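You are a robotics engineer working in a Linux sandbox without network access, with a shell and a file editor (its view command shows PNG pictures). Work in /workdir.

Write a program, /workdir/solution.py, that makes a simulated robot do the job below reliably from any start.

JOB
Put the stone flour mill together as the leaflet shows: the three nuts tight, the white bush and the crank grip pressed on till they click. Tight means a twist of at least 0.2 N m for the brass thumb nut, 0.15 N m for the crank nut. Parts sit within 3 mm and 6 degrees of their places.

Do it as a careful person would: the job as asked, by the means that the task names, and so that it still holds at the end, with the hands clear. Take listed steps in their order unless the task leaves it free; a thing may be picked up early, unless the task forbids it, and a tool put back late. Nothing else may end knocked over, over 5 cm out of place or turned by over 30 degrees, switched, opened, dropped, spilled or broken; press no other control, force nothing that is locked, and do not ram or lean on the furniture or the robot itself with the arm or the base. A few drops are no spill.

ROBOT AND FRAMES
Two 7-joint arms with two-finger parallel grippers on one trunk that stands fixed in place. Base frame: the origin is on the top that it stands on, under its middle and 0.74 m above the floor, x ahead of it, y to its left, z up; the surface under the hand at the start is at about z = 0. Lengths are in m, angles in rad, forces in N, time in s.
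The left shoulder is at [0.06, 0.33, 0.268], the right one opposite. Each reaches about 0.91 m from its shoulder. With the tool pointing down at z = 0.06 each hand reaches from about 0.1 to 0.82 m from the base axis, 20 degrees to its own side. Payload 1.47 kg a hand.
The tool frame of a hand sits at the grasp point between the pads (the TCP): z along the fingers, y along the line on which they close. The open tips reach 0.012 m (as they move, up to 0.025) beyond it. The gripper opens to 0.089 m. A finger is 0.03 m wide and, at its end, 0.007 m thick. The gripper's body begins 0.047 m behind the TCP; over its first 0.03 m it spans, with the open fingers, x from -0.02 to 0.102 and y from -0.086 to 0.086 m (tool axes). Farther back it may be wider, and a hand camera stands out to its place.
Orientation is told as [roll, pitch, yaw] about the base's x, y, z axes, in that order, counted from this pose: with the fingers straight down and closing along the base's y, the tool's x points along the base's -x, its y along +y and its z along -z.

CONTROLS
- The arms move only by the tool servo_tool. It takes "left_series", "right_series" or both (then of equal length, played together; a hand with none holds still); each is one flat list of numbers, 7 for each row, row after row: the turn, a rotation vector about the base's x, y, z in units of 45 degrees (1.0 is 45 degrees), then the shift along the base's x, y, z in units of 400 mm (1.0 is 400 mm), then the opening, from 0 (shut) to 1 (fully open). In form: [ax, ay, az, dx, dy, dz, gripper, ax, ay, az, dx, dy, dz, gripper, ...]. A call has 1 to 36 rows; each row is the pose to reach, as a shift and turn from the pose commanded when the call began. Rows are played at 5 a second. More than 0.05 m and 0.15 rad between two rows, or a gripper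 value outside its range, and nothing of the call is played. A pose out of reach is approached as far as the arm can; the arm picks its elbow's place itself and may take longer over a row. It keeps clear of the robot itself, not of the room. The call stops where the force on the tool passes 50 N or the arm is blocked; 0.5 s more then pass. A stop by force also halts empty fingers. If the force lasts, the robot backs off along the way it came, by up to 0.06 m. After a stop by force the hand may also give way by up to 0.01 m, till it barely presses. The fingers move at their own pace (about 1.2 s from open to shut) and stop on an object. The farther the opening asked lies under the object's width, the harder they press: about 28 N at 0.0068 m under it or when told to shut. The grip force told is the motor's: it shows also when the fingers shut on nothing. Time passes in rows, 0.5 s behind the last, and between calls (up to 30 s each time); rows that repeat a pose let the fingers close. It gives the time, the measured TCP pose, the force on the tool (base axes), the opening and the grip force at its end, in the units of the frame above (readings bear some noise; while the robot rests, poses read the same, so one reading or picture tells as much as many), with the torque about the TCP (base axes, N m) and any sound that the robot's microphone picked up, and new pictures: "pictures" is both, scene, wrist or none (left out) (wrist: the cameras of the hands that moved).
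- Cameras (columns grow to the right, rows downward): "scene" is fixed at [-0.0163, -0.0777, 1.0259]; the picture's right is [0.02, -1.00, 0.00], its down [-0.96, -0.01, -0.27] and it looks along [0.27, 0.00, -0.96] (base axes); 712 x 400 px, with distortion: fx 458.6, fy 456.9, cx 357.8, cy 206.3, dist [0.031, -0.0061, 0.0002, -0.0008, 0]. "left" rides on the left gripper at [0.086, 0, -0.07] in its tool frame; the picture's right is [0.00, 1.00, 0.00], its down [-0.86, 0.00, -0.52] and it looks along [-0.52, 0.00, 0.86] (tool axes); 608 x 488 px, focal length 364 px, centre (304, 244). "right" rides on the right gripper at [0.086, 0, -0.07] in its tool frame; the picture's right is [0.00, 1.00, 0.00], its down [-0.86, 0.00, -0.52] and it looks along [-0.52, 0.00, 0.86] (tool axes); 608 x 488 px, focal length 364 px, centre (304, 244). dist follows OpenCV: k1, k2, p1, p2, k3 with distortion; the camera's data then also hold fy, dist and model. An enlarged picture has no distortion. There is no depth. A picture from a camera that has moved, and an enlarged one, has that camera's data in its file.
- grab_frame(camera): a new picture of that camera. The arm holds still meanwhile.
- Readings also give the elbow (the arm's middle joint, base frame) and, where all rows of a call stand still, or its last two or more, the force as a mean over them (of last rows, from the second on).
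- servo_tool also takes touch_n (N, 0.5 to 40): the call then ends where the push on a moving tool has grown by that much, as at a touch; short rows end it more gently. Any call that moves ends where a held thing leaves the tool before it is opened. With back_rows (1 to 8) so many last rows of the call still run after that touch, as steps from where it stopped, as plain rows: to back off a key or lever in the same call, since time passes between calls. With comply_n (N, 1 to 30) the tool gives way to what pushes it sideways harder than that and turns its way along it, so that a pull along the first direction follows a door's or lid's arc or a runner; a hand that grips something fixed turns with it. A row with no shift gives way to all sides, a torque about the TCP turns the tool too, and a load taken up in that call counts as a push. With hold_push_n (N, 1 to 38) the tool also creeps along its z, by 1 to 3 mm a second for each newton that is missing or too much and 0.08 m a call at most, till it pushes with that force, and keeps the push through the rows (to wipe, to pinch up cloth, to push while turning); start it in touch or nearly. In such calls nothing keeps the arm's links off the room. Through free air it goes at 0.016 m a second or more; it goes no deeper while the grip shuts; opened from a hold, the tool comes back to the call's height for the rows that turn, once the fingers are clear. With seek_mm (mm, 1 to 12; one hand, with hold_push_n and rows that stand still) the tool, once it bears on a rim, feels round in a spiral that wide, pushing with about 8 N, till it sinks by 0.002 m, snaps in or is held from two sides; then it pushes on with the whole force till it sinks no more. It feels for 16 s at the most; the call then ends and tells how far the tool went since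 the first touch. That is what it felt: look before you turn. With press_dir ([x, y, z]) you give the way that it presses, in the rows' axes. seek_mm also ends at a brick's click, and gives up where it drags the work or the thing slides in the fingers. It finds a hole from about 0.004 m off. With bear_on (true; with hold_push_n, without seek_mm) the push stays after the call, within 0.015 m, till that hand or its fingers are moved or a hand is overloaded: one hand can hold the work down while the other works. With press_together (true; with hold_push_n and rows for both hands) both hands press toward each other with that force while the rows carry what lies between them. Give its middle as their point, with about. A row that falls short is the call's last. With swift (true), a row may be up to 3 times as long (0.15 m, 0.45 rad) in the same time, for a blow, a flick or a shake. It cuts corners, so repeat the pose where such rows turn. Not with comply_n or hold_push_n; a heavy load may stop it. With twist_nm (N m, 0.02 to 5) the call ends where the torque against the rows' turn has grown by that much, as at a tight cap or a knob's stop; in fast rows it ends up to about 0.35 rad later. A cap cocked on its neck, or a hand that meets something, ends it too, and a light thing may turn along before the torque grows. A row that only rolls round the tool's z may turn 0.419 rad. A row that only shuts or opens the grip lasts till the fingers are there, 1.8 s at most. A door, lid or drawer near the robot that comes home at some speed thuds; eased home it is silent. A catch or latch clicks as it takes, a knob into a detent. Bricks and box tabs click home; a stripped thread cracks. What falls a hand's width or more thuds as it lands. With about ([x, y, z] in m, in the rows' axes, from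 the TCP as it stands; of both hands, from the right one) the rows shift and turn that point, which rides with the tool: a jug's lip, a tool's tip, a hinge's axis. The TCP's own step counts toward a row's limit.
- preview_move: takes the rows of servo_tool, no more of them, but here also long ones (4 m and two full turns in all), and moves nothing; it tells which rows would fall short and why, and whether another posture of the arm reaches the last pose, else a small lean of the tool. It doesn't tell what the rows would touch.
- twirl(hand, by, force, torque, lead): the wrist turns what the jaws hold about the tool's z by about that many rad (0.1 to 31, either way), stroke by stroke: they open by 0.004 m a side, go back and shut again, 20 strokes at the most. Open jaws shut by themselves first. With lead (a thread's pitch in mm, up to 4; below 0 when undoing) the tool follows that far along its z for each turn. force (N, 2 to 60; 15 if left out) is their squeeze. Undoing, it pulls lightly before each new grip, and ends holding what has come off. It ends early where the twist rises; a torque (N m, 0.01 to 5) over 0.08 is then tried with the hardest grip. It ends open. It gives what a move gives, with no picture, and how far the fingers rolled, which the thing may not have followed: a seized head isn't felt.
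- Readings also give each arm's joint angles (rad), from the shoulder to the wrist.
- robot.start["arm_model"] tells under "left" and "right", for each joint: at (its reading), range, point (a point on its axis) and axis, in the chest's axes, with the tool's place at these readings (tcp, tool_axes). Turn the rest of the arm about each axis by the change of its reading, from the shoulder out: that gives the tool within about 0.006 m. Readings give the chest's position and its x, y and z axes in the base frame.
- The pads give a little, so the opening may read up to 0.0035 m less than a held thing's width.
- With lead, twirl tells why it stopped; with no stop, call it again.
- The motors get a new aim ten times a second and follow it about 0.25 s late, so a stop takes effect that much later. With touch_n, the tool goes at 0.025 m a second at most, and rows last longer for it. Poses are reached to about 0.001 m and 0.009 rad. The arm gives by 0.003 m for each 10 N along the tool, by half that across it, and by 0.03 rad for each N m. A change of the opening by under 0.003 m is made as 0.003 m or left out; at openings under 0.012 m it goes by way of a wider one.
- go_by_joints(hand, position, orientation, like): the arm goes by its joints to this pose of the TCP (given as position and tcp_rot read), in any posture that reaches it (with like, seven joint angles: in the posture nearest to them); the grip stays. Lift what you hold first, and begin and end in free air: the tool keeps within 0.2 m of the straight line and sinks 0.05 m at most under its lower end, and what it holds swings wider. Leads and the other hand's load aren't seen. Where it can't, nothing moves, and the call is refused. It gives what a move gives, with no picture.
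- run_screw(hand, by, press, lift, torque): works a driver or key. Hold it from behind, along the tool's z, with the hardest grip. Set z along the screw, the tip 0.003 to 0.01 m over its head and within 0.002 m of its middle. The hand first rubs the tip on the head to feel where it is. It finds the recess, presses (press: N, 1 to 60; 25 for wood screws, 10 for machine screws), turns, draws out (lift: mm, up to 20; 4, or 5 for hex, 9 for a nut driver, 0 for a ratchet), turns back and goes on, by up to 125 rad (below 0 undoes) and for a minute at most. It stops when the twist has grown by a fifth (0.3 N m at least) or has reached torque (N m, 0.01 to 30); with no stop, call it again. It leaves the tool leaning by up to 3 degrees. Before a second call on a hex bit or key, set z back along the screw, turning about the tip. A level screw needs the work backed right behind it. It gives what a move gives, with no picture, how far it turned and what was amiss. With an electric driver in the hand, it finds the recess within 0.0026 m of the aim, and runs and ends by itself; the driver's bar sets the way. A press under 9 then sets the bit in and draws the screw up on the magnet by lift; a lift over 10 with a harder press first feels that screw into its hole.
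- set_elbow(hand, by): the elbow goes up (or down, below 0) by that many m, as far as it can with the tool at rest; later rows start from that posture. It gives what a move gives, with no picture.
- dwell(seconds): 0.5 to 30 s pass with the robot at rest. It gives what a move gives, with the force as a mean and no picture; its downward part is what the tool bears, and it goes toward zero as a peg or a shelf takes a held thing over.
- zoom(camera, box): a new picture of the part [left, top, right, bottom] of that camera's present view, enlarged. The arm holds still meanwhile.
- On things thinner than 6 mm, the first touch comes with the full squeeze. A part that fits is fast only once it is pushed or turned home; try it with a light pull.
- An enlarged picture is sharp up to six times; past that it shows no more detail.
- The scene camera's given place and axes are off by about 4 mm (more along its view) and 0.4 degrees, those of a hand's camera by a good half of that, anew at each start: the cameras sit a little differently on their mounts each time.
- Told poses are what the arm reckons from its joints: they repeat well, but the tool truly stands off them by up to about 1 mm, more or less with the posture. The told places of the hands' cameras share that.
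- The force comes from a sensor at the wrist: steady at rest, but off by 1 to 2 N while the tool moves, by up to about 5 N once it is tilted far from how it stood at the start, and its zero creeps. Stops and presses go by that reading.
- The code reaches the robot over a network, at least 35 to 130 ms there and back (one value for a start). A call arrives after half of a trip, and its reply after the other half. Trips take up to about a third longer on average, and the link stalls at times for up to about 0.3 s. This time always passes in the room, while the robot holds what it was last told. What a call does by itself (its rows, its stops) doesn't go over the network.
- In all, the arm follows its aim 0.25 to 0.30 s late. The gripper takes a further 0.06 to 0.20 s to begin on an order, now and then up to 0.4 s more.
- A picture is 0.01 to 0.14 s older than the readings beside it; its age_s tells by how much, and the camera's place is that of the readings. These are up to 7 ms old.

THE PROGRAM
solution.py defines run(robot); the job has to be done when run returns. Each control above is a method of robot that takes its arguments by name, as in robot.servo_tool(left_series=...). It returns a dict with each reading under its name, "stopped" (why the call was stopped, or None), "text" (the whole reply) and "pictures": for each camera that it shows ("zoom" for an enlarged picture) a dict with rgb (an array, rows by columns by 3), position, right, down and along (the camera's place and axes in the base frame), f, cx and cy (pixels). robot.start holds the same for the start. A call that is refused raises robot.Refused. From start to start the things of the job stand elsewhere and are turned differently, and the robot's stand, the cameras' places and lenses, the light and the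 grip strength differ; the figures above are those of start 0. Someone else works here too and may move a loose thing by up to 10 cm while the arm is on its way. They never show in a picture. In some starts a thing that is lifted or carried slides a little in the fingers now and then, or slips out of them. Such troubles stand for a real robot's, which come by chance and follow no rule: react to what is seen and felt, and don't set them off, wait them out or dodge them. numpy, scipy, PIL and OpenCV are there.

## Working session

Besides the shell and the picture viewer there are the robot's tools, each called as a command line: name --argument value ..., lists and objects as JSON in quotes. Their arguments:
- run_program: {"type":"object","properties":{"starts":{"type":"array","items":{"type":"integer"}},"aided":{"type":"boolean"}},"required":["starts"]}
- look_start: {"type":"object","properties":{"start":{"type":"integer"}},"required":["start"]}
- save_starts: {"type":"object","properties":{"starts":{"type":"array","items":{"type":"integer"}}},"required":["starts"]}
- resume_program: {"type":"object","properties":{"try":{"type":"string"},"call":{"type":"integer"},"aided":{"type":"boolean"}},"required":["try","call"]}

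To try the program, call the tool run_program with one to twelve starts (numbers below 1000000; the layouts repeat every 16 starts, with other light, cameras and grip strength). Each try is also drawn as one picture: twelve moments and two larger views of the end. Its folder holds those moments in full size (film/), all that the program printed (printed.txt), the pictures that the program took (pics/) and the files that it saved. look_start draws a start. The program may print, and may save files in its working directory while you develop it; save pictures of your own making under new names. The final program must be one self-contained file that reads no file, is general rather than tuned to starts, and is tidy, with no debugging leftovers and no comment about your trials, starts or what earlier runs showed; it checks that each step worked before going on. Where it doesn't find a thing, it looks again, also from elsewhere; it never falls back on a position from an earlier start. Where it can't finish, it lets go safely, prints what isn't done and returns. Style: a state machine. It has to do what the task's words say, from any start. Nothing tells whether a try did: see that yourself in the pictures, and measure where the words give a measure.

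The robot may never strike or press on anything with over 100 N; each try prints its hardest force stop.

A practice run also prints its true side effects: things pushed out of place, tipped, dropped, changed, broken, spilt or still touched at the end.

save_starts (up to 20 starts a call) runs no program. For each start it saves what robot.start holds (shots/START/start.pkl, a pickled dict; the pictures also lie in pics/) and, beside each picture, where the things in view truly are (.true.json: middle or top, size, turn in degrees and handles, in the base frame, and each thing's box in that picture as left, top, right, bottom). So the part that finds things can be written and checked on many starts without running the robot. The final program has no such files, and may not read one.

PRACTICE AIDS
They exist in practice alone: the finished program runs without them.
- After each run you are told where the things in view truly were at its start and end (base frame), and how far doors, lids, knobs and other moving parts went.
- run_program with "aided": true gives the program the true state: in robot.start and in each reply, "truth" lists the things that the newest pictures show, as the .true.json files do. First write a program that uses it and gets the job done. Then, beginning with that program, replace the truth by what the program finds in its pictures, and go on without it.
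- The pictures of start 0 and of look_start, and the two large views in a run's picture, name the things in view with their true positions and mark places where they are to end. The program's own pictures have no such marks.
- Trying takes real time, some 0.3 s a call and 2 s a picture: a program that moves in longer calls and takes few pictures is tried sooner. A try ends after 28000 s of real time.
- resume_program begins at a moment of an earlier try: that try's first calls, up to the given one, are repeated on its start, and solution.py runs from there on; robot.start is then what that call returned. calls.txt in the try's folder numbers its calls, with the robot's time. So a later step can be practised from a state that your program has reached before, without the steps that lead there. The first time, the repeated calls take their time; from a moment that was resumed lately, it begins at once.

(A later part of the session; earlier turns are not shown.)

run_program --starts '[116,117,118,119,120,121,122,123,124,125,126,127]'

```text
start 116: the program ran to its end; ended at 1571 s after 863 calls; force stops 0; side effects: none; picture: runs/040_start116/film.png
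truly, at the start (base frame, m): mill base middle [0.351, 0.034, 0.06], turned -91.0 degrees; flour drawer middle [0.21, -0.175, 0.017], turned -88.0 degrees; cork pad middle [0.244, -0.087, 0.004], turned 160.0 degrees; bed stone middle [0.204, 0.232, 0.008], turned 166.0 degrees; stone spring middle [0.367, 0.357, 0.008], turned 139.0 degrees; runner stone middle [0.301, 0.318, 0.01], turned -53.0 degrees; stone casing middle [0.303, 0.214, 0.026], turned -118.0 degrees; mill pillar middle [0.209, -0.34, 0.027], turned 119.0 degrees; mill pillar middle [0.3, -0.258, 0.027], turned -79.0 degrees; mill bridge middle [0.413, 0.24, 0.004], turned -67.0 degrees; grain hopper middle [0.133, -0.025, 0.028], turned 25.0 degrees; hopper lid middle [0.385, -0.365, 0.007], turned -179.0 degrees; drive shaft middle [0.489, 0.081, 0.062], turned -56.0 degrees; mill crank middle [0.4, -0.173, 0.013], turned 34.0 degrees; crank washer middle [0.272, 0.06, 0.003], turned 35.0 degrees; brass thumb nut middle [0.166, -0.254, 0.009], turned 156.0 degrees
truly, at the end (base frame, m): mill base middle [0.315, 0.034, 0.06], turned -90.0 degrees; flour drawer middle [0.295, 0.035, 0.026], turned -90.0 degrees; stone casing middle [0.316, 0.034, 0.073], turned -132.0 degrees; mill pillar middle [0.315, 0.088, 0.073], turned -166.0 degrees; mill pillar middle [0.315, -0.02, 0.073], turned -63.0 degrees; mill bridge middle [0.315, 0.035, 0.104], turned -90.0 degrees; grain hopper middle [0.315, 0.035, 0.13], turned 10.0 degrees; hopper lid middle [0.315, 0.034, 0.159], turned -117.0 degrees; drive shaft middle [0.315, 0.034, 0.141], turned 83.0 degrees; mill crank middle [0.315, -0.001, 0.189], turned -90.0 degrees; crank washer middle [0.315, 0.034, 0.186], turned 150.0 degrees; brass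 thumb nut middle [0.315, 0.088, 0.116], turned 147.0 degrees; brass thumb nut middle [0.315, -0.02, 0.116], turned -173.0 degrees; shaft bush middle [0.315, 0.034, 0.166], turned 61.0 degrees; crank nut middle [0.315, 0.034, 0.197], turned -2.0 degrees; crank grip middle [0.315, -0.038, 0.202], turned 178.0 degrees

start 117: the program ran to its end; ended at 1267 s after 682 calls; force stops 0; side effects: none; picture: runs/040_start117/film.png
truly, at the start (base frame, m): mill base middle [0.221, 0.074, 0.06], turned -171.0 degrees; flour drawer middle [0.287, -0.107, 0.017], turned 2.0 degrees; cork pad middle [0.424, -0.141, 0.004], turned 174.0 degrees; bed stone middle [0.354, 0.379, 0.008], turned 152.0 degrees; runner stone middle [0.195, 0.328, 0.01], turned -25.0 degrees; stone casing middle [0.52, 0.075, 0.026], turned -96.0 degrees; mill pillar middle [0.359, -0.095, 0.027], turned 112.0 degrees; mill pillar middle [0.107, 0.006, 0.027], turned -91.0 degrees; mill bridge middle [0.425, 0.103, 0.004], turned 100.0 degrees; grain hopper middle [0.3, -0.335, 0.028], turned 52.0 degrees; hopper lid middle [0.124, -0.219, 0.007], turned -172.0 degrees; drive shaft middle [0.416, -0.008, 0.062], turned -87.0 degrees; mill crank middle [0.341, -0.217, 0.013], turned -9.0 degrees; crank washer middle [0.325, 0.278, 0.003], turned 33.0 degrees; brass thumb nut middle [0.192, -0.225, 0.009], turned 18.0 degrees; brass thumb nut middle [0.316, -0.412, 0.009], turned -12.0 degrees
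truly, at the end (base frame, m): mill base middle [0.221, 0.074, 0.06], turned -171.0 degrees; stone casing middle [0.221, 0.074, 0.073], turned -71.0 degrees; mill pillar middle [0.275, 0.082, 0.073], turned 122.0 degrees; mill pillar middle [0.168, 0.066, 0.073], turned -82.0 degrees; mill bridge middle [0.221, 0.074, 0.104], turned 9.0 degrees; grain hopper middle [0.221, 0.074, 0.13], turned 116.0 degrees; hopper lid middle [0.221, 0.074, 0.159], turned -147.0 degrees; drive shaft middle [0.22, 0.074, 0.141], turned 63.0 degrees; mill crank middle [0.185, 0.068, 0.188], turned -170.0 degrees; crank washer middle [0.22, 0.074, 0.186], turned 130.0 degrees; brass thumb nut middle [0.168, 0.065, 0.116], turned 29.0 degrees; brass thumb nut middle [0.274, 0.082, 0.116], turned 47.0 degrees; shaft bush middle [0.221, 0.074, 0.166], turned 165.0 degrees; crank nut middle [0.22, 0.074, 0.197], turned 8.0 degrees; crank grip middle [0.149, 0.062, 0.202], turned 100.0 degrees; warmer pane middle [0.204, -0.72, 0.054], turned -90.0 degrees

start 118: the program ran to its end; ended at 1708 s after 963 calls; force stops 0; side effects: fm grip on the floor; picture: runs/040_start118/film.png
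truly, at the start (base frame, m): mill base middle [0.58, -0.131, 0.06], turned 9.0 degrees; flour drawer middle [0.273, -0.432, 0.017], turned -20.0 degrees; cork pad middle [0.386, 0.087, 0.004], turned 108.0 degrees; bed stone middle [0.297, 0.131, 0.008], turned 11.0 degrees; stone spring middle [0.538, 0.025, 0.008], turned -172.0 degrees; runner stone middle [0.161, -0.041, 0.01], turned -32.0 degrees; stone casing middle [0.299, -0.161, 0.026], turned -31.0 degrees; mill pillar middle [0.234, -0.653, 0.027], turned 158.0 degrees; mill pillar middle [0.236, -0.567, 0.027], turned 80.0 degrees; mill bridge middle [0.203, -0.225, 0.004], turned 82.0 degrees; grain hopper middle [0.419, -0.565, 0.028], turned -5.0 degrees; hopper lid middle [0.073, -0.534, 0.007], turned 65.0 degrees; drive shaft middle [0.473, -0.232, 0.062], turned -78.0 degrees; mill crank middle [0.477, -0.429, 0.013], turned -98.0 degrees; crank washer middle [0.511, 0.129, 0.003], turned 140.0 degrees; brass thumb nut middle [0.156, -0.43, 0.009], turned 168.0 degrees
truly, at the end (base frame, m): mill base middle [0.563, -0.074, 0.06], turned 4.0 degrees; flour drawer middle [0.565, -0.095, 0.026], turned 4.0 degrees; stone casing middle [0.562, -0.074, 0.073], turned -56.0 degrees; mill pillar middle [0.508, -0.078, 0.073], turned -170.0 degrees; mill pillar middle [0.617, -0.071, 0.073], turned 144.0 degrees; mill bridge middle [0.563, -0.074, 0.104], turned 4.0 degrees; grain hopper middle [0.563, -0.074, 0.13], turned 49.0 degrees; hopper lid middle [0.563, -0.074, 0.159], turned 179.0 degrees; mill crank middle [0.544, -0.044, 0.188], turned 122.0 degrees; crank washer middle [0.562, -0.074, 0.186], turned 172.0 degrees; brass thumb nut middle [0.509, -0.078, 0.116], turned -170.0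 degrees; brass thumb nut middle [0.616, -0.071, 0.116], turned 25.0 degrees; shaft bush middle [0.563, -0.074, 0.166], turned -78.0 degrees; crank nut middle [0.562, -0.073, 0.197], turned 144.0 degrees; crank grip middle [-0.266, 0.694, -0.728], turned 64.0 degrees; shaft holder middle [0.473, -0.232, 0.016], turned -78.0 degrees

start 119: the program ran to its end; ended at 1413 s after 791 calls; force stops 0; side effects: none; picture: runs/040_start119/film.png
truly, at the start (base frame, m): mill base middle [0.351, -0.073, 0.06], turned -97.0 degrees; cork pad middle [0.121, -0.006, 0.004], turned 172.0 degrees; bed stone middle [0.202, 0.277, 0.008], turned 52.0 degrees; stone spring middle [0.338, 0.211, 0.008], turned 166.0 degrees; runner stone middle [0.345, 0.139, 0.01], turned -106.0 degrees; stone casing middle [0.227, -0.048, 0.026], turned -55.0 degrees; mill pillar middle [0.476, -0.137, 0.027], turned -95.0 degrees; mill pillar middle [0.388, -0.272, 0.027], turned -179.0 degrees; mill bridge middle [0.421, 0.273, 0.004], turned -88.0 degrees; grain hopper middle [0.445, -0.398, 0.028], turned 116.0 degrees; hopper lid middle [0.293, -0.433, 0.007], turned -123.0 degrees; drive shaft middle [0.449, -0.066, 0.062], turned -82.0 degrees; mill crank middle [0.497, 0.026, 0.013], turned 102.0 degrees; crank washer middle [0.558, 0.068, 0.003], turned -152.0 degrees; brass thumb nut middle [0.348, -0.271, 0.009], turned 173.0 degrees; brass thumb nut middle [0.201, -0.312, 0.009], turned 119.0 degrees
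truly, at the end (base frame, m): mill base middle [0.351, -0.072, 0.06], turned -97.0 degrees; flour drawer middle [0.331, -0.07, 0.026], turned -97.0 degrees; stone casing middle [0.351, -0.073, 0.073], turned -33.0 degrees; mill pillar middle [0.344, -0.126, 0.073], turned -148.0 degrees; mill pillar middle [0.357, -0.019, 0.073], turned -127.0 degrees; mill bridge middle [0.351, -0.073, 0.104], turned -97.0 degrees; grain hopper middle [0.351, -0.072, 0.13], turned 168.0 degrees; hopper lid middle [0.35, -0.073, 0.159], turned -57.0 degrees; drive shaft middle [0.35, -0.073, 0.141], turned 76.0 degrees; mill crank middle [0.346, -0.108, 0.188], turned -96.0 degrees; crank washer middle [0.35, -0.073, 0.186], turned 35.0 degrees; brass thumb nut middle [0.344, -0.126, 0.116], turned 157.0 degrees; brass thumb nut middle [0.357, -0.019, 0.116], turned 117.0 degrees; shaft bush middle [0.35, -0.073, 0.166], turned 142.0 degrees; crank nut middle [0.35, -0.074, 0.197], turned -43.0 degrees; crank grip middle [0.342, -0.145, 0.202], turned 137.0 degrees

start 120: the program ran to its end; ended at 1316 s after 719 calls; force stops 0; side effects: none; picture: runs/040_start120/film.png
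truly, at the start (base frame, m): mill base middle [0.366, 0.172, 0.06], turned -89.0 degrees; flour drawer middle [0.145, -0.161, 0.017], turned -114.0 degrees; cork pad middle [0.249, 0.068, 0.004], turned -82.0 degrees; stone spring middle [0.2, 0.217, 0.008], turned 132.0 degrees; runner stone middle [0.258, 0.166, 0.01], turned 95.0 degrees; stone casing middle [0.171, 0.457, 0.026], turned -124.0 degrees; mill pillar middle [0.413, 0.031, 0.027], turned 16.0 degrees; mill pillar middle [0.47, -0.032, 0.027], turned 89.0 degrees; mill bridge middle [0.328, 0.408, 0.004], turned 160.0 degrees; grain hopper middle [0.117, -0.002, 0.028], turned 116.0 degrees; hopper lid middle [0.482, 0.131, 0.007], turned 83.0 degrees; drive shaft middle [0.5, 0.225, 0.062], turned -105.0 degrees; mill crank middle [0.298, -0.056, 0.013], turned 161.0 degrees; crank washer middle [0.441, 0.462, 0.003], turned -50.0 degrees; brass thumb nut middle [0.335, 0.004, 0.009], turned 142.0 degrees; brass thumb nut middle [0.432, -0.186, 0.009], turned -122.0 degrees
truly, at the end (base frame, m): mill base middle [0.32, 0.173, 0.06], turned -92.0 degrees; stone casing middle [0.32, 0.173, 0.073], turned 175.0 degrees; mill pillar middle [0.318, 0.119, 0.073], turned 15.0 degrees; mill pillar middle [0.322, 0.227, 0.073], turned 132.0 degrees; mill bridge middle [0.32, 0.172, 0.104], turned 89.0 degrees; grain hopper middle [0.32, 0.172, 0.13], turned 158.0 degrees; hopper lid middle [0.32, 0.172, 0.159], turned 81.0 degrees; drive shaft middle [0.32, 0.172, 0.141], turned -39.0 degrees; mill crank middle [0.318, 0.136, 0.188], turned -92.0 degrees; crank washer middle [0.32, 0.172, 0.186], turned -52.0 degrees; brass thumb nut middle [0.318, 0.119, 0.116], turned 130.0 degrees; brass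 thumb nut middle [0.322, 0.227, 0.116], turned -118.0 degrees; shaft bush middle [0.32, 0.172, 0.166], turned -39.0 degrees; crank nut middle [0.32, 0.171, 0.197], turned 34.0 degrees; crank grip middle [0.317, 0.099, 0.202], turned 15.0 degrees; warmer pane middle [0.255, -0.57, 0.054], turned -90.0 degrees

start 121: the program ran to its end; ended at 1384 s after 737 calls; force stops 0; side effects: none; picture: runs/040_start121/film.png
truly, at the start (base frame, m): mill base middle [0.284, 0.123, 0.06], turned -85.0 degrees; flour drawer middle [0.15, -0.087, 0.017], turned 150.0 degrees; cork pad middle [0.271, -0.038, 0.004], turned -85.0 degrees; bed stone middle [0.373, 0.294, 0.008], turned -40.0 degrees; stone spring middle [0.194, 0.134, 0.008], turned 142.0 degrees; runner stone middle [0.483, 0.313, 0.01], turned -174.0 degrees; stone casing middle [0.247, 0.359, 0.026], turned 128.0 degrees; mill pillar middle [0.518, -0.094, 0.027], turned 150.0 degrees; mill pillar middle [0.089, 0.087, 0.027], turned 124.0 degrees; mill bridge middle [0.612, 0.294, 0.004], turned 146.0 degrees; grain hopper middle [0.388, 0.153, 0.028], turned -163.0 degrees; hopper lid middle [0.47, 0.033, 0.007], turned 13.0 degrees; drive shaft middle [0.499, 0.138, 0.062], turned -56.0 degrees; mill crank middle [0.453, -0.069, 0.013], turned 107.0 degrees; crank washer middle [0.132, 0.175, 0.003], turned -59.0 degrees; brass thumb nut middle [0.34, -0.153, 0.009], turned 130.0 degrees
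truly, at the end (base frame, m): mill base middle [0.284, 0.123, 0.06], turned -85.0 degrees; flour drawer middle [0.264, 0.121, 0.026], turned -85.0 degrees; stone casing middle [0.284, 0.123, 0.073], turned 148.0 degrees; mill pillar middle [0.279, 0.176, 0.073], turned -175.0 degrees; mill pillar middle [0.289, 0.069, 0.073], turned -6.0 degrees; mill bridge middle [0.285, 0.123, 0.104], turned 95.0 degrees; grain hopper middle [0.284, 0.123, 0.13], turned -158.0 degrees; hopper lid middle [0.284, 0.122, 0.159], turned 61.0 degrees; drive shaft middle [0.284, 0.122, 0.141], turned 148.0 degrees; mill crank middle [0.287, 0.087, 0.188], turned -85.0 degrees; crank washer middle [0.284, 0.122, 0.186], turned 80.0 degrees; brass thumb nut middle [0.289, 0.069, 0.116], turned 125.0 degrees; brass thumb nut middle [0.279, 0.177, 0.116], turned 87.0 degrees; shaft bush middle [0.284, 0.122, 0.166], turned 46.0 degrees; crank nut middle [0.284, 0.121, 0.197], turned -163.0 degrees; crank grip middle [0.291, 0.049, 0.202], turned -116.0 degrees

start 122: the program ran to its end; ended at 1352 s after 707 calls; force stops 0; side effects: none; picture: runs/040_start122/film.png
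truly, at the start (base frame, m): mill base middle [0.339, 0.04, 0.06], turned 153.0 degrees; flour drawer middle [0.273, -0.085, 0.017], turned -90.0 degrees; cork pad middle [0.482, 0.234, 0.004], turned 94.0 degrees; bed stone middle [0.215, 0.185, 0.008], turned 15.0 degrees; stone spring middle [0.215, 0.013, 0.008], turned 168.0 degrees; runner stone middle [0.455, -0.097, 0.01], turned -6.0 degrees; stone casing middle [0.211, 0.306, 0.026], turned -99.0 degrees; mill pillar middle [0.289, 0.179, 0.027], turned 103.0 degrees; mill pillar middle [0.292, -0.172, 0.027], turned 179.0 degrees; mill bridge middle [0.656, 0.267, 0.004], turned 117.0 degrees; grain hopper middle [0.164, -0.124, 0.028], turned -10.0 degrees; hopper lid middle [0.388, -0.22, 0.007], turned 40.0 degrees; drive shaft middle [0.498, 0.099, 0.062], turned -83.0 degrees; mill crank middle [0.411, -0.322, 0.013], turned 45.0 degrees; crank washer middle [0.37, 0.311, 0.003], turned 136.0 degrees; brass thumb nut middle [0.462, -0.156, 0.009], turned -28.0 degrees
truly, at the end (base frame, m): mill base middle [0.321, 0.005, 0.06], turned 156.0 degrees; flour drawer middle [0.33, 0.024, 0.026], turned 156.0 degrees; stone casing middle [0.322, 0.004, 0.073], turned -137.0 degrees; mill pillar middle [0.272, 0.026, 0.073], turned 92.0 degrees; mill pillar middle [0.371, -0.017, 0.073], turned -157.0 degrees; mill bridge middle [0.322, 0.004, 0.104], turned 156.0 degrees; grain hopper middle [0.322, 0.004, 0.13], turned 11.0 degrees; hopper lid middle [0.321, 0.004, 0.159], turned 46.0 degrees; drive shaft middle [0.321, 0.004, 0.141], turned -30.0 degrees; mill crank middle [0.288, 0.018, 0.189], turned 157.0 degrees; crank washer middle [0.321, 0.004, 0.186], turned 142.0 degrees; brass thumb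 nut middle [0.371, -0.017, 0.116], turned -46.0 degrees; brass thumb nut middle [0.272, 0.026, 0.116], turned -23.0 degrees; shaft bush middle [0.321, 0.004, 0.166], turned -177.0 degrees; crank nut middle [0.32, 0.004, 0.197], turned -4.0 degrees; crank grip middle [0.254, 0.033, 0.202], turned -27.0 degrees

start 123: the program ran to its end; ended at 1264 s after 663 calls; force stops 0; side effects: none; picture: runs/040_start123/film.png
truly, at the start (base frame, m): mill base middle [0.084, -0.158, 0.06], turned -153.0 degrees; flour drawer middle [0.242, -0.098, 0.017], turned -81.0 degrees; cork pad middle [0.382, -0.035, 0.004], turned -75.0 degrees; bed stone middle [0.615, 0.354, 0.008], turned 162.0 degrees; stone spring middle [0.315, 0.414, 0.008], turned 125.0 degrees; runner stone middle [0.165, 0.257, 0.01], turned -152.0 degrees; stone casing middle [0.296, 0.195, 0.026], turned 91.0 degrees; mill pillar middle [0.473, -0.046, 0.027], turned 66.0 degrees; mill pillar middle [0.217, -0.294, 0.027], turned 147.0 degrees; mill bridge middle [0.467, 0.262, 0.004], turned -86.0 degrees; grain hopper middle [0.259, 0.106, 0.028], turned 78.0 degrees; hopper lid middle [0.304, -0.231, 0.007], turned -179.0 degrees; drive shaft middle [0.471, 0.017, 0.062], turned -123.0 degrees; mill crank middle [0.462, -0.135, 0.013], turned -45.0 degrees; crank washer middle [0.451, 0.108, 0.003], turned 37.0 degrees; brass thumb nut middle [0.387, -0.262, 0.009], turned -69.0 degrees
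truly, at the end (base frame, m): mill base middle [0.218, -0.109, 0.06], turned -159.0 degrees; flour drawer middle [0.212, -0.09, 0.026], turned -159.0 degrees; stone spring middle [0.218, -0.11, 0.067], turned 35.0 degrees; stone casing middle [0.218, -0.11, 0.073], turned 36.0 degrees; mill pillar middle [0.269, -0.09, 0.073], turned -18.0 degrees; mill pillar middle [0.168, -0.129, 0.073], turned -162.0 degrees; mill bridge middle [0.219, -0.11, 0.104], turned -159.0 degrees; grain hopper middle [0.219, -0.11, 0.13], turned 68.0 degrees; hopper lid middle [0.218, -0.11, 0.159], turned -142.0 degrees; mill crank middle [0.185, -0.123, 0.188], turned -160.0 degrees; crank washer middle [0.218, -0.11, 0.186], turned -57.0 degrees; brass thumb nut middle [0.269, -0.09, 0.116], turned -59.0 degrees; brass thumb nut middle [0.168, -0.129, 0.116], turned -130.0 degrees; shaft bush middle [0.218, -0.11, 0.166], turned -72.0 degrees; crank nut middle [0.217, -0.111, 0.197], turned -31.0 degrees; crank grip middle [0.15, -0.136, 0.202], turned -35.0 degrees

start 124: the program ran to its end; ended at 1465 s after 823 calls; force stops 0; side effects: none; picture: runs/040_start124/film.png
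truly, at the start (base frame, m): mill base middle [0.324, -0.069, 0.06], turned -97.0 degrees; flour drawer middle [0.291, -0.469, 0.017], turned 58.0 degrees; cork pad middle [0.179, 0.013, 0.004], turned 72.0 degrees; bed stone middle [0.359, 0.292, 0.008], turned -123.0 degrees; stone spring middle [0.508, 0.127, 0.008], turned 38.0 degrees; runner stone middle [0.67, 0.087, 0.01], turned -133.0 degrees; stone casing middle [0.498, 0.304, 0.026], turned -87.0 degrees; mill pillar middle [0.159, -0.144, 0.027], turned -12.0 degrees; mill pillar middle [0.245, -0.195, 0.027], turned -156.0 degrees; mill bridge middle [0.551, 0.034, 0.004], turned 97.0 degrees; grain hopper middle [0.456, -0.123, 0.028], turned 179.0 degrees; hopper lid middle [0.433, -0.417, 0.007], turned 157.0 degrees; drive shaft middle [0.469, -0.012, 0.062], turned -83.0 degrees; mill crank middle [0.414, -0.254, 0.013], turned -78.0 degrees; crank washer middle [0.307, 0.107, 0.003], turned -93.0 degrees; brass thumb nut middle [0.14, -0.095, 0.009], turned 145.0 degrees
truly, at the end (base frame, m): mill base middle [0.28, -0.063, 0.06], turned -97.0 degrees; flour drawer middle [0.26, -0.061, 0.026], turned -97.0 degrees; stone casing middle [0.28, -0.063, 0.073], turned -154.0 degrees; mill pillar middle [0.273, -0.117, 0.073], turned 56.0 degrees; mill pillar middle [0.287, -0.01, 0.073], turned -52.0 degrees; mill bridge middle [0.28, -0.063, 0.104], turned 84.0 degrees; grain hopper middle [0.281, -0.063, 0.13], turned -158.0 degrees; hopper lid middle [0.281, -0.064, 0.159], turned -132.0 degrees; mill crank middle [0.276, -0.099, 0.188], turned -97.0 degrees; crank washer middle [0.281, -0.064, 0.186], turned -115.0 degrees; brass thumb nut middle [0.274, -0.117, 0.116], turned 84.0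 degrees; brass thumb nut middle [0.286, -0.01, 0.116], turned -146.0 degrees; shaft bush middle [0.281, -0.064, 0.166], turned 159.0 degrees; crank nut middle [0.281, -0.064, 0.197], turned -90.0 degrees; crank grip middle [0.272, -0.136, 0.202], turned 158.0 degrees; corner post middle [0.237, -0.66, 0.073], turned -90.0 degrees

start 125: the program ran to its end; ended at 359 s after 207 calls; force stops 9, the hardest at 69 N; side effects: none; picture: runs/040_start125/film.png
truly, at the start (base frame, m): mill base middle [0.297, 0.095, 0.06], turned -88.0 degrees; flour drawer middle [0.097, -0.114, 0.017], turned -5.0 degrees; bed stone middle [0.27, 0.33, 0.008], turned -149.0 degrees; stone spring middle [0.268, 0.2, 0.008], turned 53.0 degrees; stone casing middle [0.36, 0.241, 0.026], turned -47.0 degrees; mill pillar middle [0.131, -0.012, 0.027], turned -167.0 degrees; mill pillar middle [0.33, -0.136, 0.027], turned -87.0 degrees; mill bridge middle [0.524, 0.182, 0.004], turned -109.0 degrees; grain hopper middle [0.325, -0.05, 0.028], turned 31.0 degrees; hopper lid middle [0.192, 0.081, 0.007], turned -37.0 degrees; drive shaft middle [0.422, 0.153, 0.062], turned -81.0 degrees; mill crank middle [0.359, -0.23, 0.013], turned 104.0 degrees; crank washer middle [0.477, 0.291, 0.003], turned -90.0 degrees; brass thumb nut middle [0.413, -0.064, 0.009], turned 98.0 degrees; brass thumb nut middle [0.116, 0.044, 0.009], turned 18.0 degrees; shaft bush middle [0.096, -0.209, 0.008], turned 56.0 degrees
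truly, at the end (base frame, m): mill base middle [0.297, 0.095, 0.06], turned -88.0 degrees; cork pad middle [0.297, 0.095, 0.055], turned -57.0 degrees; bed stone middle [0.27, 0.33, 0.008], turned -149.0 degrees; stone spring middle [0.298, 0.095, 0.067], turned 55.0 degrees; runner stone middle [0.263, 0.433, 0.01], turned -168.0 degrees; mill pillar middle [0.131, -0.012, 0.027], turned -167.0 degrees; mill pillar middle [0.33, -0.136, 0.027], turned -87.0 degrees; mill bridge middle [0.524, 0.182, 0.004], turned -109.0 degrees; grain hopper middle [0.325, -0.05, 0.028], turned 31.0 degrees; hopper lid middle [0.248, -0.071, 0.007], turned 173.0 degrees; mill crank middle [0.359, -0.23, 0.013], turned 104.0 degrees; brass thumb nut middle [0.413, -0.064, 0.009], turned 98.0 degrees; brass thumb nut middle [0.183, -0.055, 0.009], turned -43.0 degrees; shaft bush middle [0.096, -0.209, 0.008], turned 56.0 degrees; crank nut middle [0.041, 0.105, 0.009], turned -179.0 degrees; crank grip middle [0.401, 0.458, 0.012], turned 60.0 degrees
not done: the bed stone is not fitted

start 126: the program ran to its end; ended at 1580 s after 835 calls; force stops 0; side effects: none; picture: runs/040_start126/film.png
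truly, at the start (base frame, m): mill base middle [0.35, -0.088, 0.06], turned -96.0 degrees; flour drawer middle [0.406, -0.312, 0.017], turned 83.0 degrees; cork pad middle [0.312, 0.153, 0.004], turned -38.0 degrees; bed stone middle [0.067, 0.086, 0.008], turned 146.0 degrees; stone spring middle [0.416, 0.108, 0.008], turned 147.0 degrees; runner stone middle [0.348, 0.262, 0.01], turned -165.0 degrees; stone casing middle [0.46, 0.299, 0.026], turned -32.0 degrees; mill pillar middle [0.17, -0.031, 0.027], turned 77.0 degrees; mill pillar middle [0.369, -0.229, 0.027], turned 133.0 degrees; mill bridge middle [0.575, 0.064, 0.004], turned -159.0 degrees; grain hopper middle [0.209, -0.106, 0.028], turned 28.0 degrees; hopper lid middle [0.337, -0.462, 0.007], turned 39.0 degrees; drive shaft middle [0.457, -0.01, 0.062], turned -106.0 degrees; mill crank middle [0.156, -0.398, 0.013], turned -105.0 degrees; crank washer middle [0.377, 0.088, 0.003], turned 59.0 degrees; brass thumb nut middle [0.092, -0.205, 0.009], turned 58.0 degrees
truly, at the end (base frame, m): mill base middle [0.35, -0.088, 0.06], turned -96.0 degrees; flour drawer middle [0.33, -0.086, 0.026], turned -96.0 degrees; stone casing middle [0.35, -0.089, 0.073], turned -83.0 degrees; mill pillar middle [0.355, -0.034, 0.073], turned 41.0 degrees; mill pillar middle [0.345, -0.142, 0.073], turned 155.0 degrees; mill bridge middle [0.35, -0.089, 0.104], turned 84.0 degrees; grain hopper middle [0.35, -0.089, 0.13], turned 102.0 degrees; hopper lid middle [0.35, -0.089, 0.159], turned 108.0 degrees; mill crank middle [0.381, -0.107, 0.188], turned -30.0 degrees; brass thumb nut middle [0.355, -0.035, 0.116], turned 58.0 degrees; brass thumb nut middle [0.344, -0.142, 0.116], turned 86.0 degrees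; shaft bush middle [0.35, -0.089, 0.166], turned -11.0 degrees; crank nut middle [0.351, -0.089, 0.197], turned -26.0 degrees; crank grip middle [0.399, 0.195, 0.019], turned -73.0 degrees; corner post middle [0.237, -0.66, 0.073], turned -90.0 degrees; warmer pane middle [0.255, -0.77, 0.054], turned -90.0 degrees
not done: the crank grip is not fitted

start 127: the program ran to its end; ended at 1250 s after 627 calls; force stops 0; side effects: none; picture: runs/040_start127/film.png
truly, at the start (base frame, m): mill base middle [0.197, -0.001, 0.06], turned 178.0 degrees; flour drawer middle [0.4, -0.277, 0.017], turned -79.0 degrees; cork pad middle [0.415, 0.288, 0.004], turned 142.0 degrees; bed stone middle [0.325, 0.262, 0.008], turned -49.0 degrees; runner stone middle [0.33, 0.389, 0.01], turned -117.0 degrees; stone casing middle [0.212, 0.135, 0.026], turned 19.0 degrees; mill pillar middle [0.268, -0.095, 0.027], turned -137.0 degrees; mill pillar middle [0.295, -0.327, 0.027], turned -63.0 degrees; mill bridge middle [0.607, 0.215, 0.004], turned 8.0 degrees; grain hopper middle [0.338, -0.133, 0.028], turned 119.0 degrees; drive shaft middle [0.404, -0.045, 0.062], turned -84.0 degrees; mill crank middle [0.423, 0.093, 0.013], turned 139.0 degrees; brass thumb nut middle [0.479, -0.101, 0.009], turned -168.0 degrees; brass thumb nut middle [0.321, -0.001, 0.009], turned -56.0 degrees; shaft bush middle [0.475, 0.002, 0.008], turned 162.0 degrees; crank nut middle [0.455, 0.17, 0.009], turned -78.0 degrees
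truly, at the end (base frame, m): mill base middle [0.197, -0.001, 0.06], turned 178.0 degrees; stone casing middle [0.197, -0.001, 0.073], turned 62.0 degrees; mill pillar middle [0.143, 0.0, 0.073], turned -139.0 degrees; mill pillar middle [0.251, -0.003, 0.073], turned -5.0 degrees; mill bridge middle [0.198, -0.001, 0.104], turned -2.0 degrees; grain hopper middle [0.197, -0.001, 0.13], turned 102.0 degrees; hopper lid middle [0.197, -0.001, 0.159], turned 123.0 degrees; drive shaft middle [0.197, -0.001, 0.141], turned -9.0 degrees; mill crank middle [0.161, 0.0, 0.188], turned 178.0 degrees; crank washer middle [0.197, -0.001, 0.186], turned 47.0 degrees; brass thumb nut middle [0.251, -0.003, 0.116], turned -166.0 degrees; brass thumb nut middle [0.143, 0.001, 0.116], turned -85.0 degrees; shaft bush middle [0.197, -0.001, 0.166], turned 145.0 degrees; crank nut middle [0.196, -0.001, 0.197], turned -121.0 degrees; crank grip middle [0.124, 0.002, 0.202], turned 86.0 degrees; warmer pane middle [0.255, -0.67, 0.054], turned -90.0 degrees
```

```bash
cd /workdir/work; python3 sm.py 040; wc -l src/*.py
```

```text
== 040_start116
  c119 t216 f037 !! call 123 servo_tool {'stopped in row 4 (left hand)': 'the held thing left the tool; the commanded pose is now the measured one'}
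  c119 t216 f037 bed stone: could not pick it up: it did not come along
  c125 t226 f037 bed stone: the bed stone is not where it was
  c527 t958 f181 !! call 529 go_by_joints {'stopped (left hand)': 'the held thing left the tool; the commanded pose is now the measured one'}
  c527 t958 f181 crank: could not bring it over the mill and measure both: the left hand did not get there
  c530 t964 f181 crank: the crank is not where it was
  c578 t1046 f187 crank: could not pick it up: something is in the fingers' way
  c586 t1064 f191 !! call 590 servo_tool {'stopped in row 4 (left hand)': 'the held thing left the tool; the commanded pose is now the measured one'}
  c586 t1064 f191 crank: could not pick it up: it did not come along
  c592 t1073 f191 crank: the crank is not where it was
  end LEAVE t 1564 real 4356
== 040_start117
  end LEAVE t 1261 real 3902
== 040_start118
  c89 t175 f027 spring: the spring is not where it was
  c634 t1186 f230 crank grip: the base is not where it was
  c914 t1611 f256 !! call 918 go_by_joints {'heard': 'thud', 'stopped (left hand)': 'the held thing left the tool; the commanded pose is now the measured one'}
  c914 t1611 f256 crank grip: could not look over the table and find the parts: the left hand did not get there
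  c918 t1619 f256 !! call 919 dwell {'heard': 'thud, thud'}
  c919 t1620 f256 crank grip: the crank grip is not where it was
  c955 t1672 f256 crank grip: could not look at a part from close by: the right hand did not get there
  c962 t1706 f256 crank grip: could not take the hands away and report: the right hand did not get there
  end LEAVE t 1706 real 4754
== 040_start119
  c148 t271 f046 bed stone: the bed stone is not where it was
  c209 t360 f059 !! call 213 servo_tool {'stopped in row 4 (left hand)': 'the held thing left the tool; the commanded pose is now the measured one'}
  c209 t360 f059 bed stone: could not pick it up: it did not come along
  c215 t370 f059 bed stone: the bed stone is not where it was
  end LEAVE t 1408 real 4151
== 040_start120
  c41 t88 f001 cork pad: the cork pad is not where it was
  end LEAVE t 1310 real 4070
== 040_start121
  c460 t871 f166 washer: could not pick it up: the jaws closed to 0 mm
  c464 t878 f166 washer: the washer is not where it was
  c508 t948 f168 washer: could not pick it up: the jaws closed to 0 mm
  c512 t956 f168 washer: the washer is not where it was
  end LEAVE t 1378 real 4278
== 040_start122
  c41 t86 f001 cork pad: the cork pad is not where it was
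  end LEAVE t 1345 real 4229
== 040_start123
  end LEAVE t 1259 real 4159
== 040_start124
  c158 t284 f058 !! call 160 go_by_joints {'stopped (left hand)': 'the held thing left the tool; the commanded pose is now the measured one'}
  c158 t284 f058 pillar: could not bring it over the mill and measure both: the left hand did not get there
  c161 t287 f058 pillar: the pillar is not where it was
  c244 t433 f081 !! call 248 servo_tool {'stopped in row 4 (right hand)': 'the held thing left the tool; the commanded pose is now the measured one'}
  c244 t433 f081 pillar: could not pick it up: it did not come along
  c250 t441 f081 pillar: the pillar is not where it was
  c356 t619 f112 !! call 357 servo_tool {'heard': 'thud', 'stopped in row 5 (left hand)': 'the held thing left the tool; the commanded pose is now the measured one'}
  c356 t619 f112 bridge: could not bring it over the mill and measure both: the left hand did not get there
  c358 t622 f112 bridge: the bridge is not where it was
  end LEAVE t 1460 real 4342
== 040_start125
  c70 t134 f013 cork pad: it stuck 23 mm from its seat
  c182 t320 f056 bed stone: could not look at a part from close by: the right hand did not get there
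  c188 t333 f056 !! call 189 go_by_joints {'stopped (right hand)': 'the force on the tool passed its limit at 62 N (the readings are from after the stop); the commande
  c188 t333 f056 bed stone: could not look at a part from close by: the right hand did not get there
  c190 t336 f056 !! call 191 go_by_joints {'stopped (right hand)': 'the force on the tool passed its limit at 51 N (the readings are from after the stop); the commande
  c190 t336 f056 bed stone: could not look at a part from close by: the right hand did not get there
  c192 t338 f056 !! call 193 go_by_joints {'stopped (right hand)': 'the force on the tool passed its limit at 50 N (the readings are from after the stop); the commande
  c192 t338 f056 bed stone: could not look at a part from close by: the right hand did not get there
  c194 t341 f056 !! call 195 go_by_joints {'stopped (right hand)': 'the force on the tool passed its limit at 50 N (the readings are from after the stop); the commande
  c194 t341 f056 bed stone: could not look at a part from close by: the right hand did not get there
  c196 t343 f056 !! call 197 go_by_joints {'stopped (right hand)': 'the force on the tool passed its limit at 50 N (the readings are from after the stop); the commande
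  c196 t343 f056 bed stone: could not look at a part from close by: the right hand did not get there
  c198 t346 f056 !! call 199 go_by_joints {'stopped (right hand)': 'the force on the tool passed its limit at 57 N (the readings are from after the stop); the commande
  c198 t346 f056 bed stone: could not look at a part from close by: the right hand did not get there
  c200 t349 f056 !! call 201 go_by_joints {'stopped (right hand)': 'the force on the tool passed its limit at 50 N (the readings are from after the stop); the commande
  c200 t349 f056 bed stone: could not look at a part from close by: the right hand did not get there
  c202 t351 f056 !! call 203 go_by_joints {'stopped (right hand)': 'the force on the tool passed its limit at 69 N (the readings are from after the stop); the commande
  c202 t351 f056 bed stone: could not look at a part from close by: the right hand did not get there
  c204 t354 f056 !! call 205 go_by_joints {'stopped (right hand)': 'the force on the tool passed its limit at 50 N (the readings are from after the stop); the commande
  c204 t354 f056 bed stone: could not look at a part from close by: the right hand did not get there
  c206 t356 f056 not done: the bed stone is not fitted
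  end LEAVE t 356 real 702
== 040_start126
  c437 t855 f162 !! call 454 servo_tool {'stopped in row 2 (right hand)': 'the held thing left the tool; the commanded pose is now the measured one'}
  c460 t885 f164 crank: could not pick it up: something is in the fingers' way
  c597 t1178 f213 !! call 598 servo_tool {'stopped in row 30 (left hand)': 'the held thing left the tool; the commanded pose is now the measured one'}
  c597 t1178 f213 crank grip: could not put it on a free spot of the table: the left hand did not get there
  c599 t1186 f213 crank grip: the crank grip is not where it was
  c764 t1462 f224 crank grip: not found: crank grip
  c832 t1571 f224 not done: the crank grip is not fitted
  end LEAVE t 1571 real 4514
== 040_start127
  end LEAVE t 1243 real 4176
   275 src/a_geometry.py
   214 src/b_vision.py
   198 src/c_parts.py
   290 src/d_arm.py
   295 src/e_room.py
   280 src/f_find.py
   426 src/g_plan.py
   676 src/h_job.py
     4 src/z_run.py
  2658 total
```

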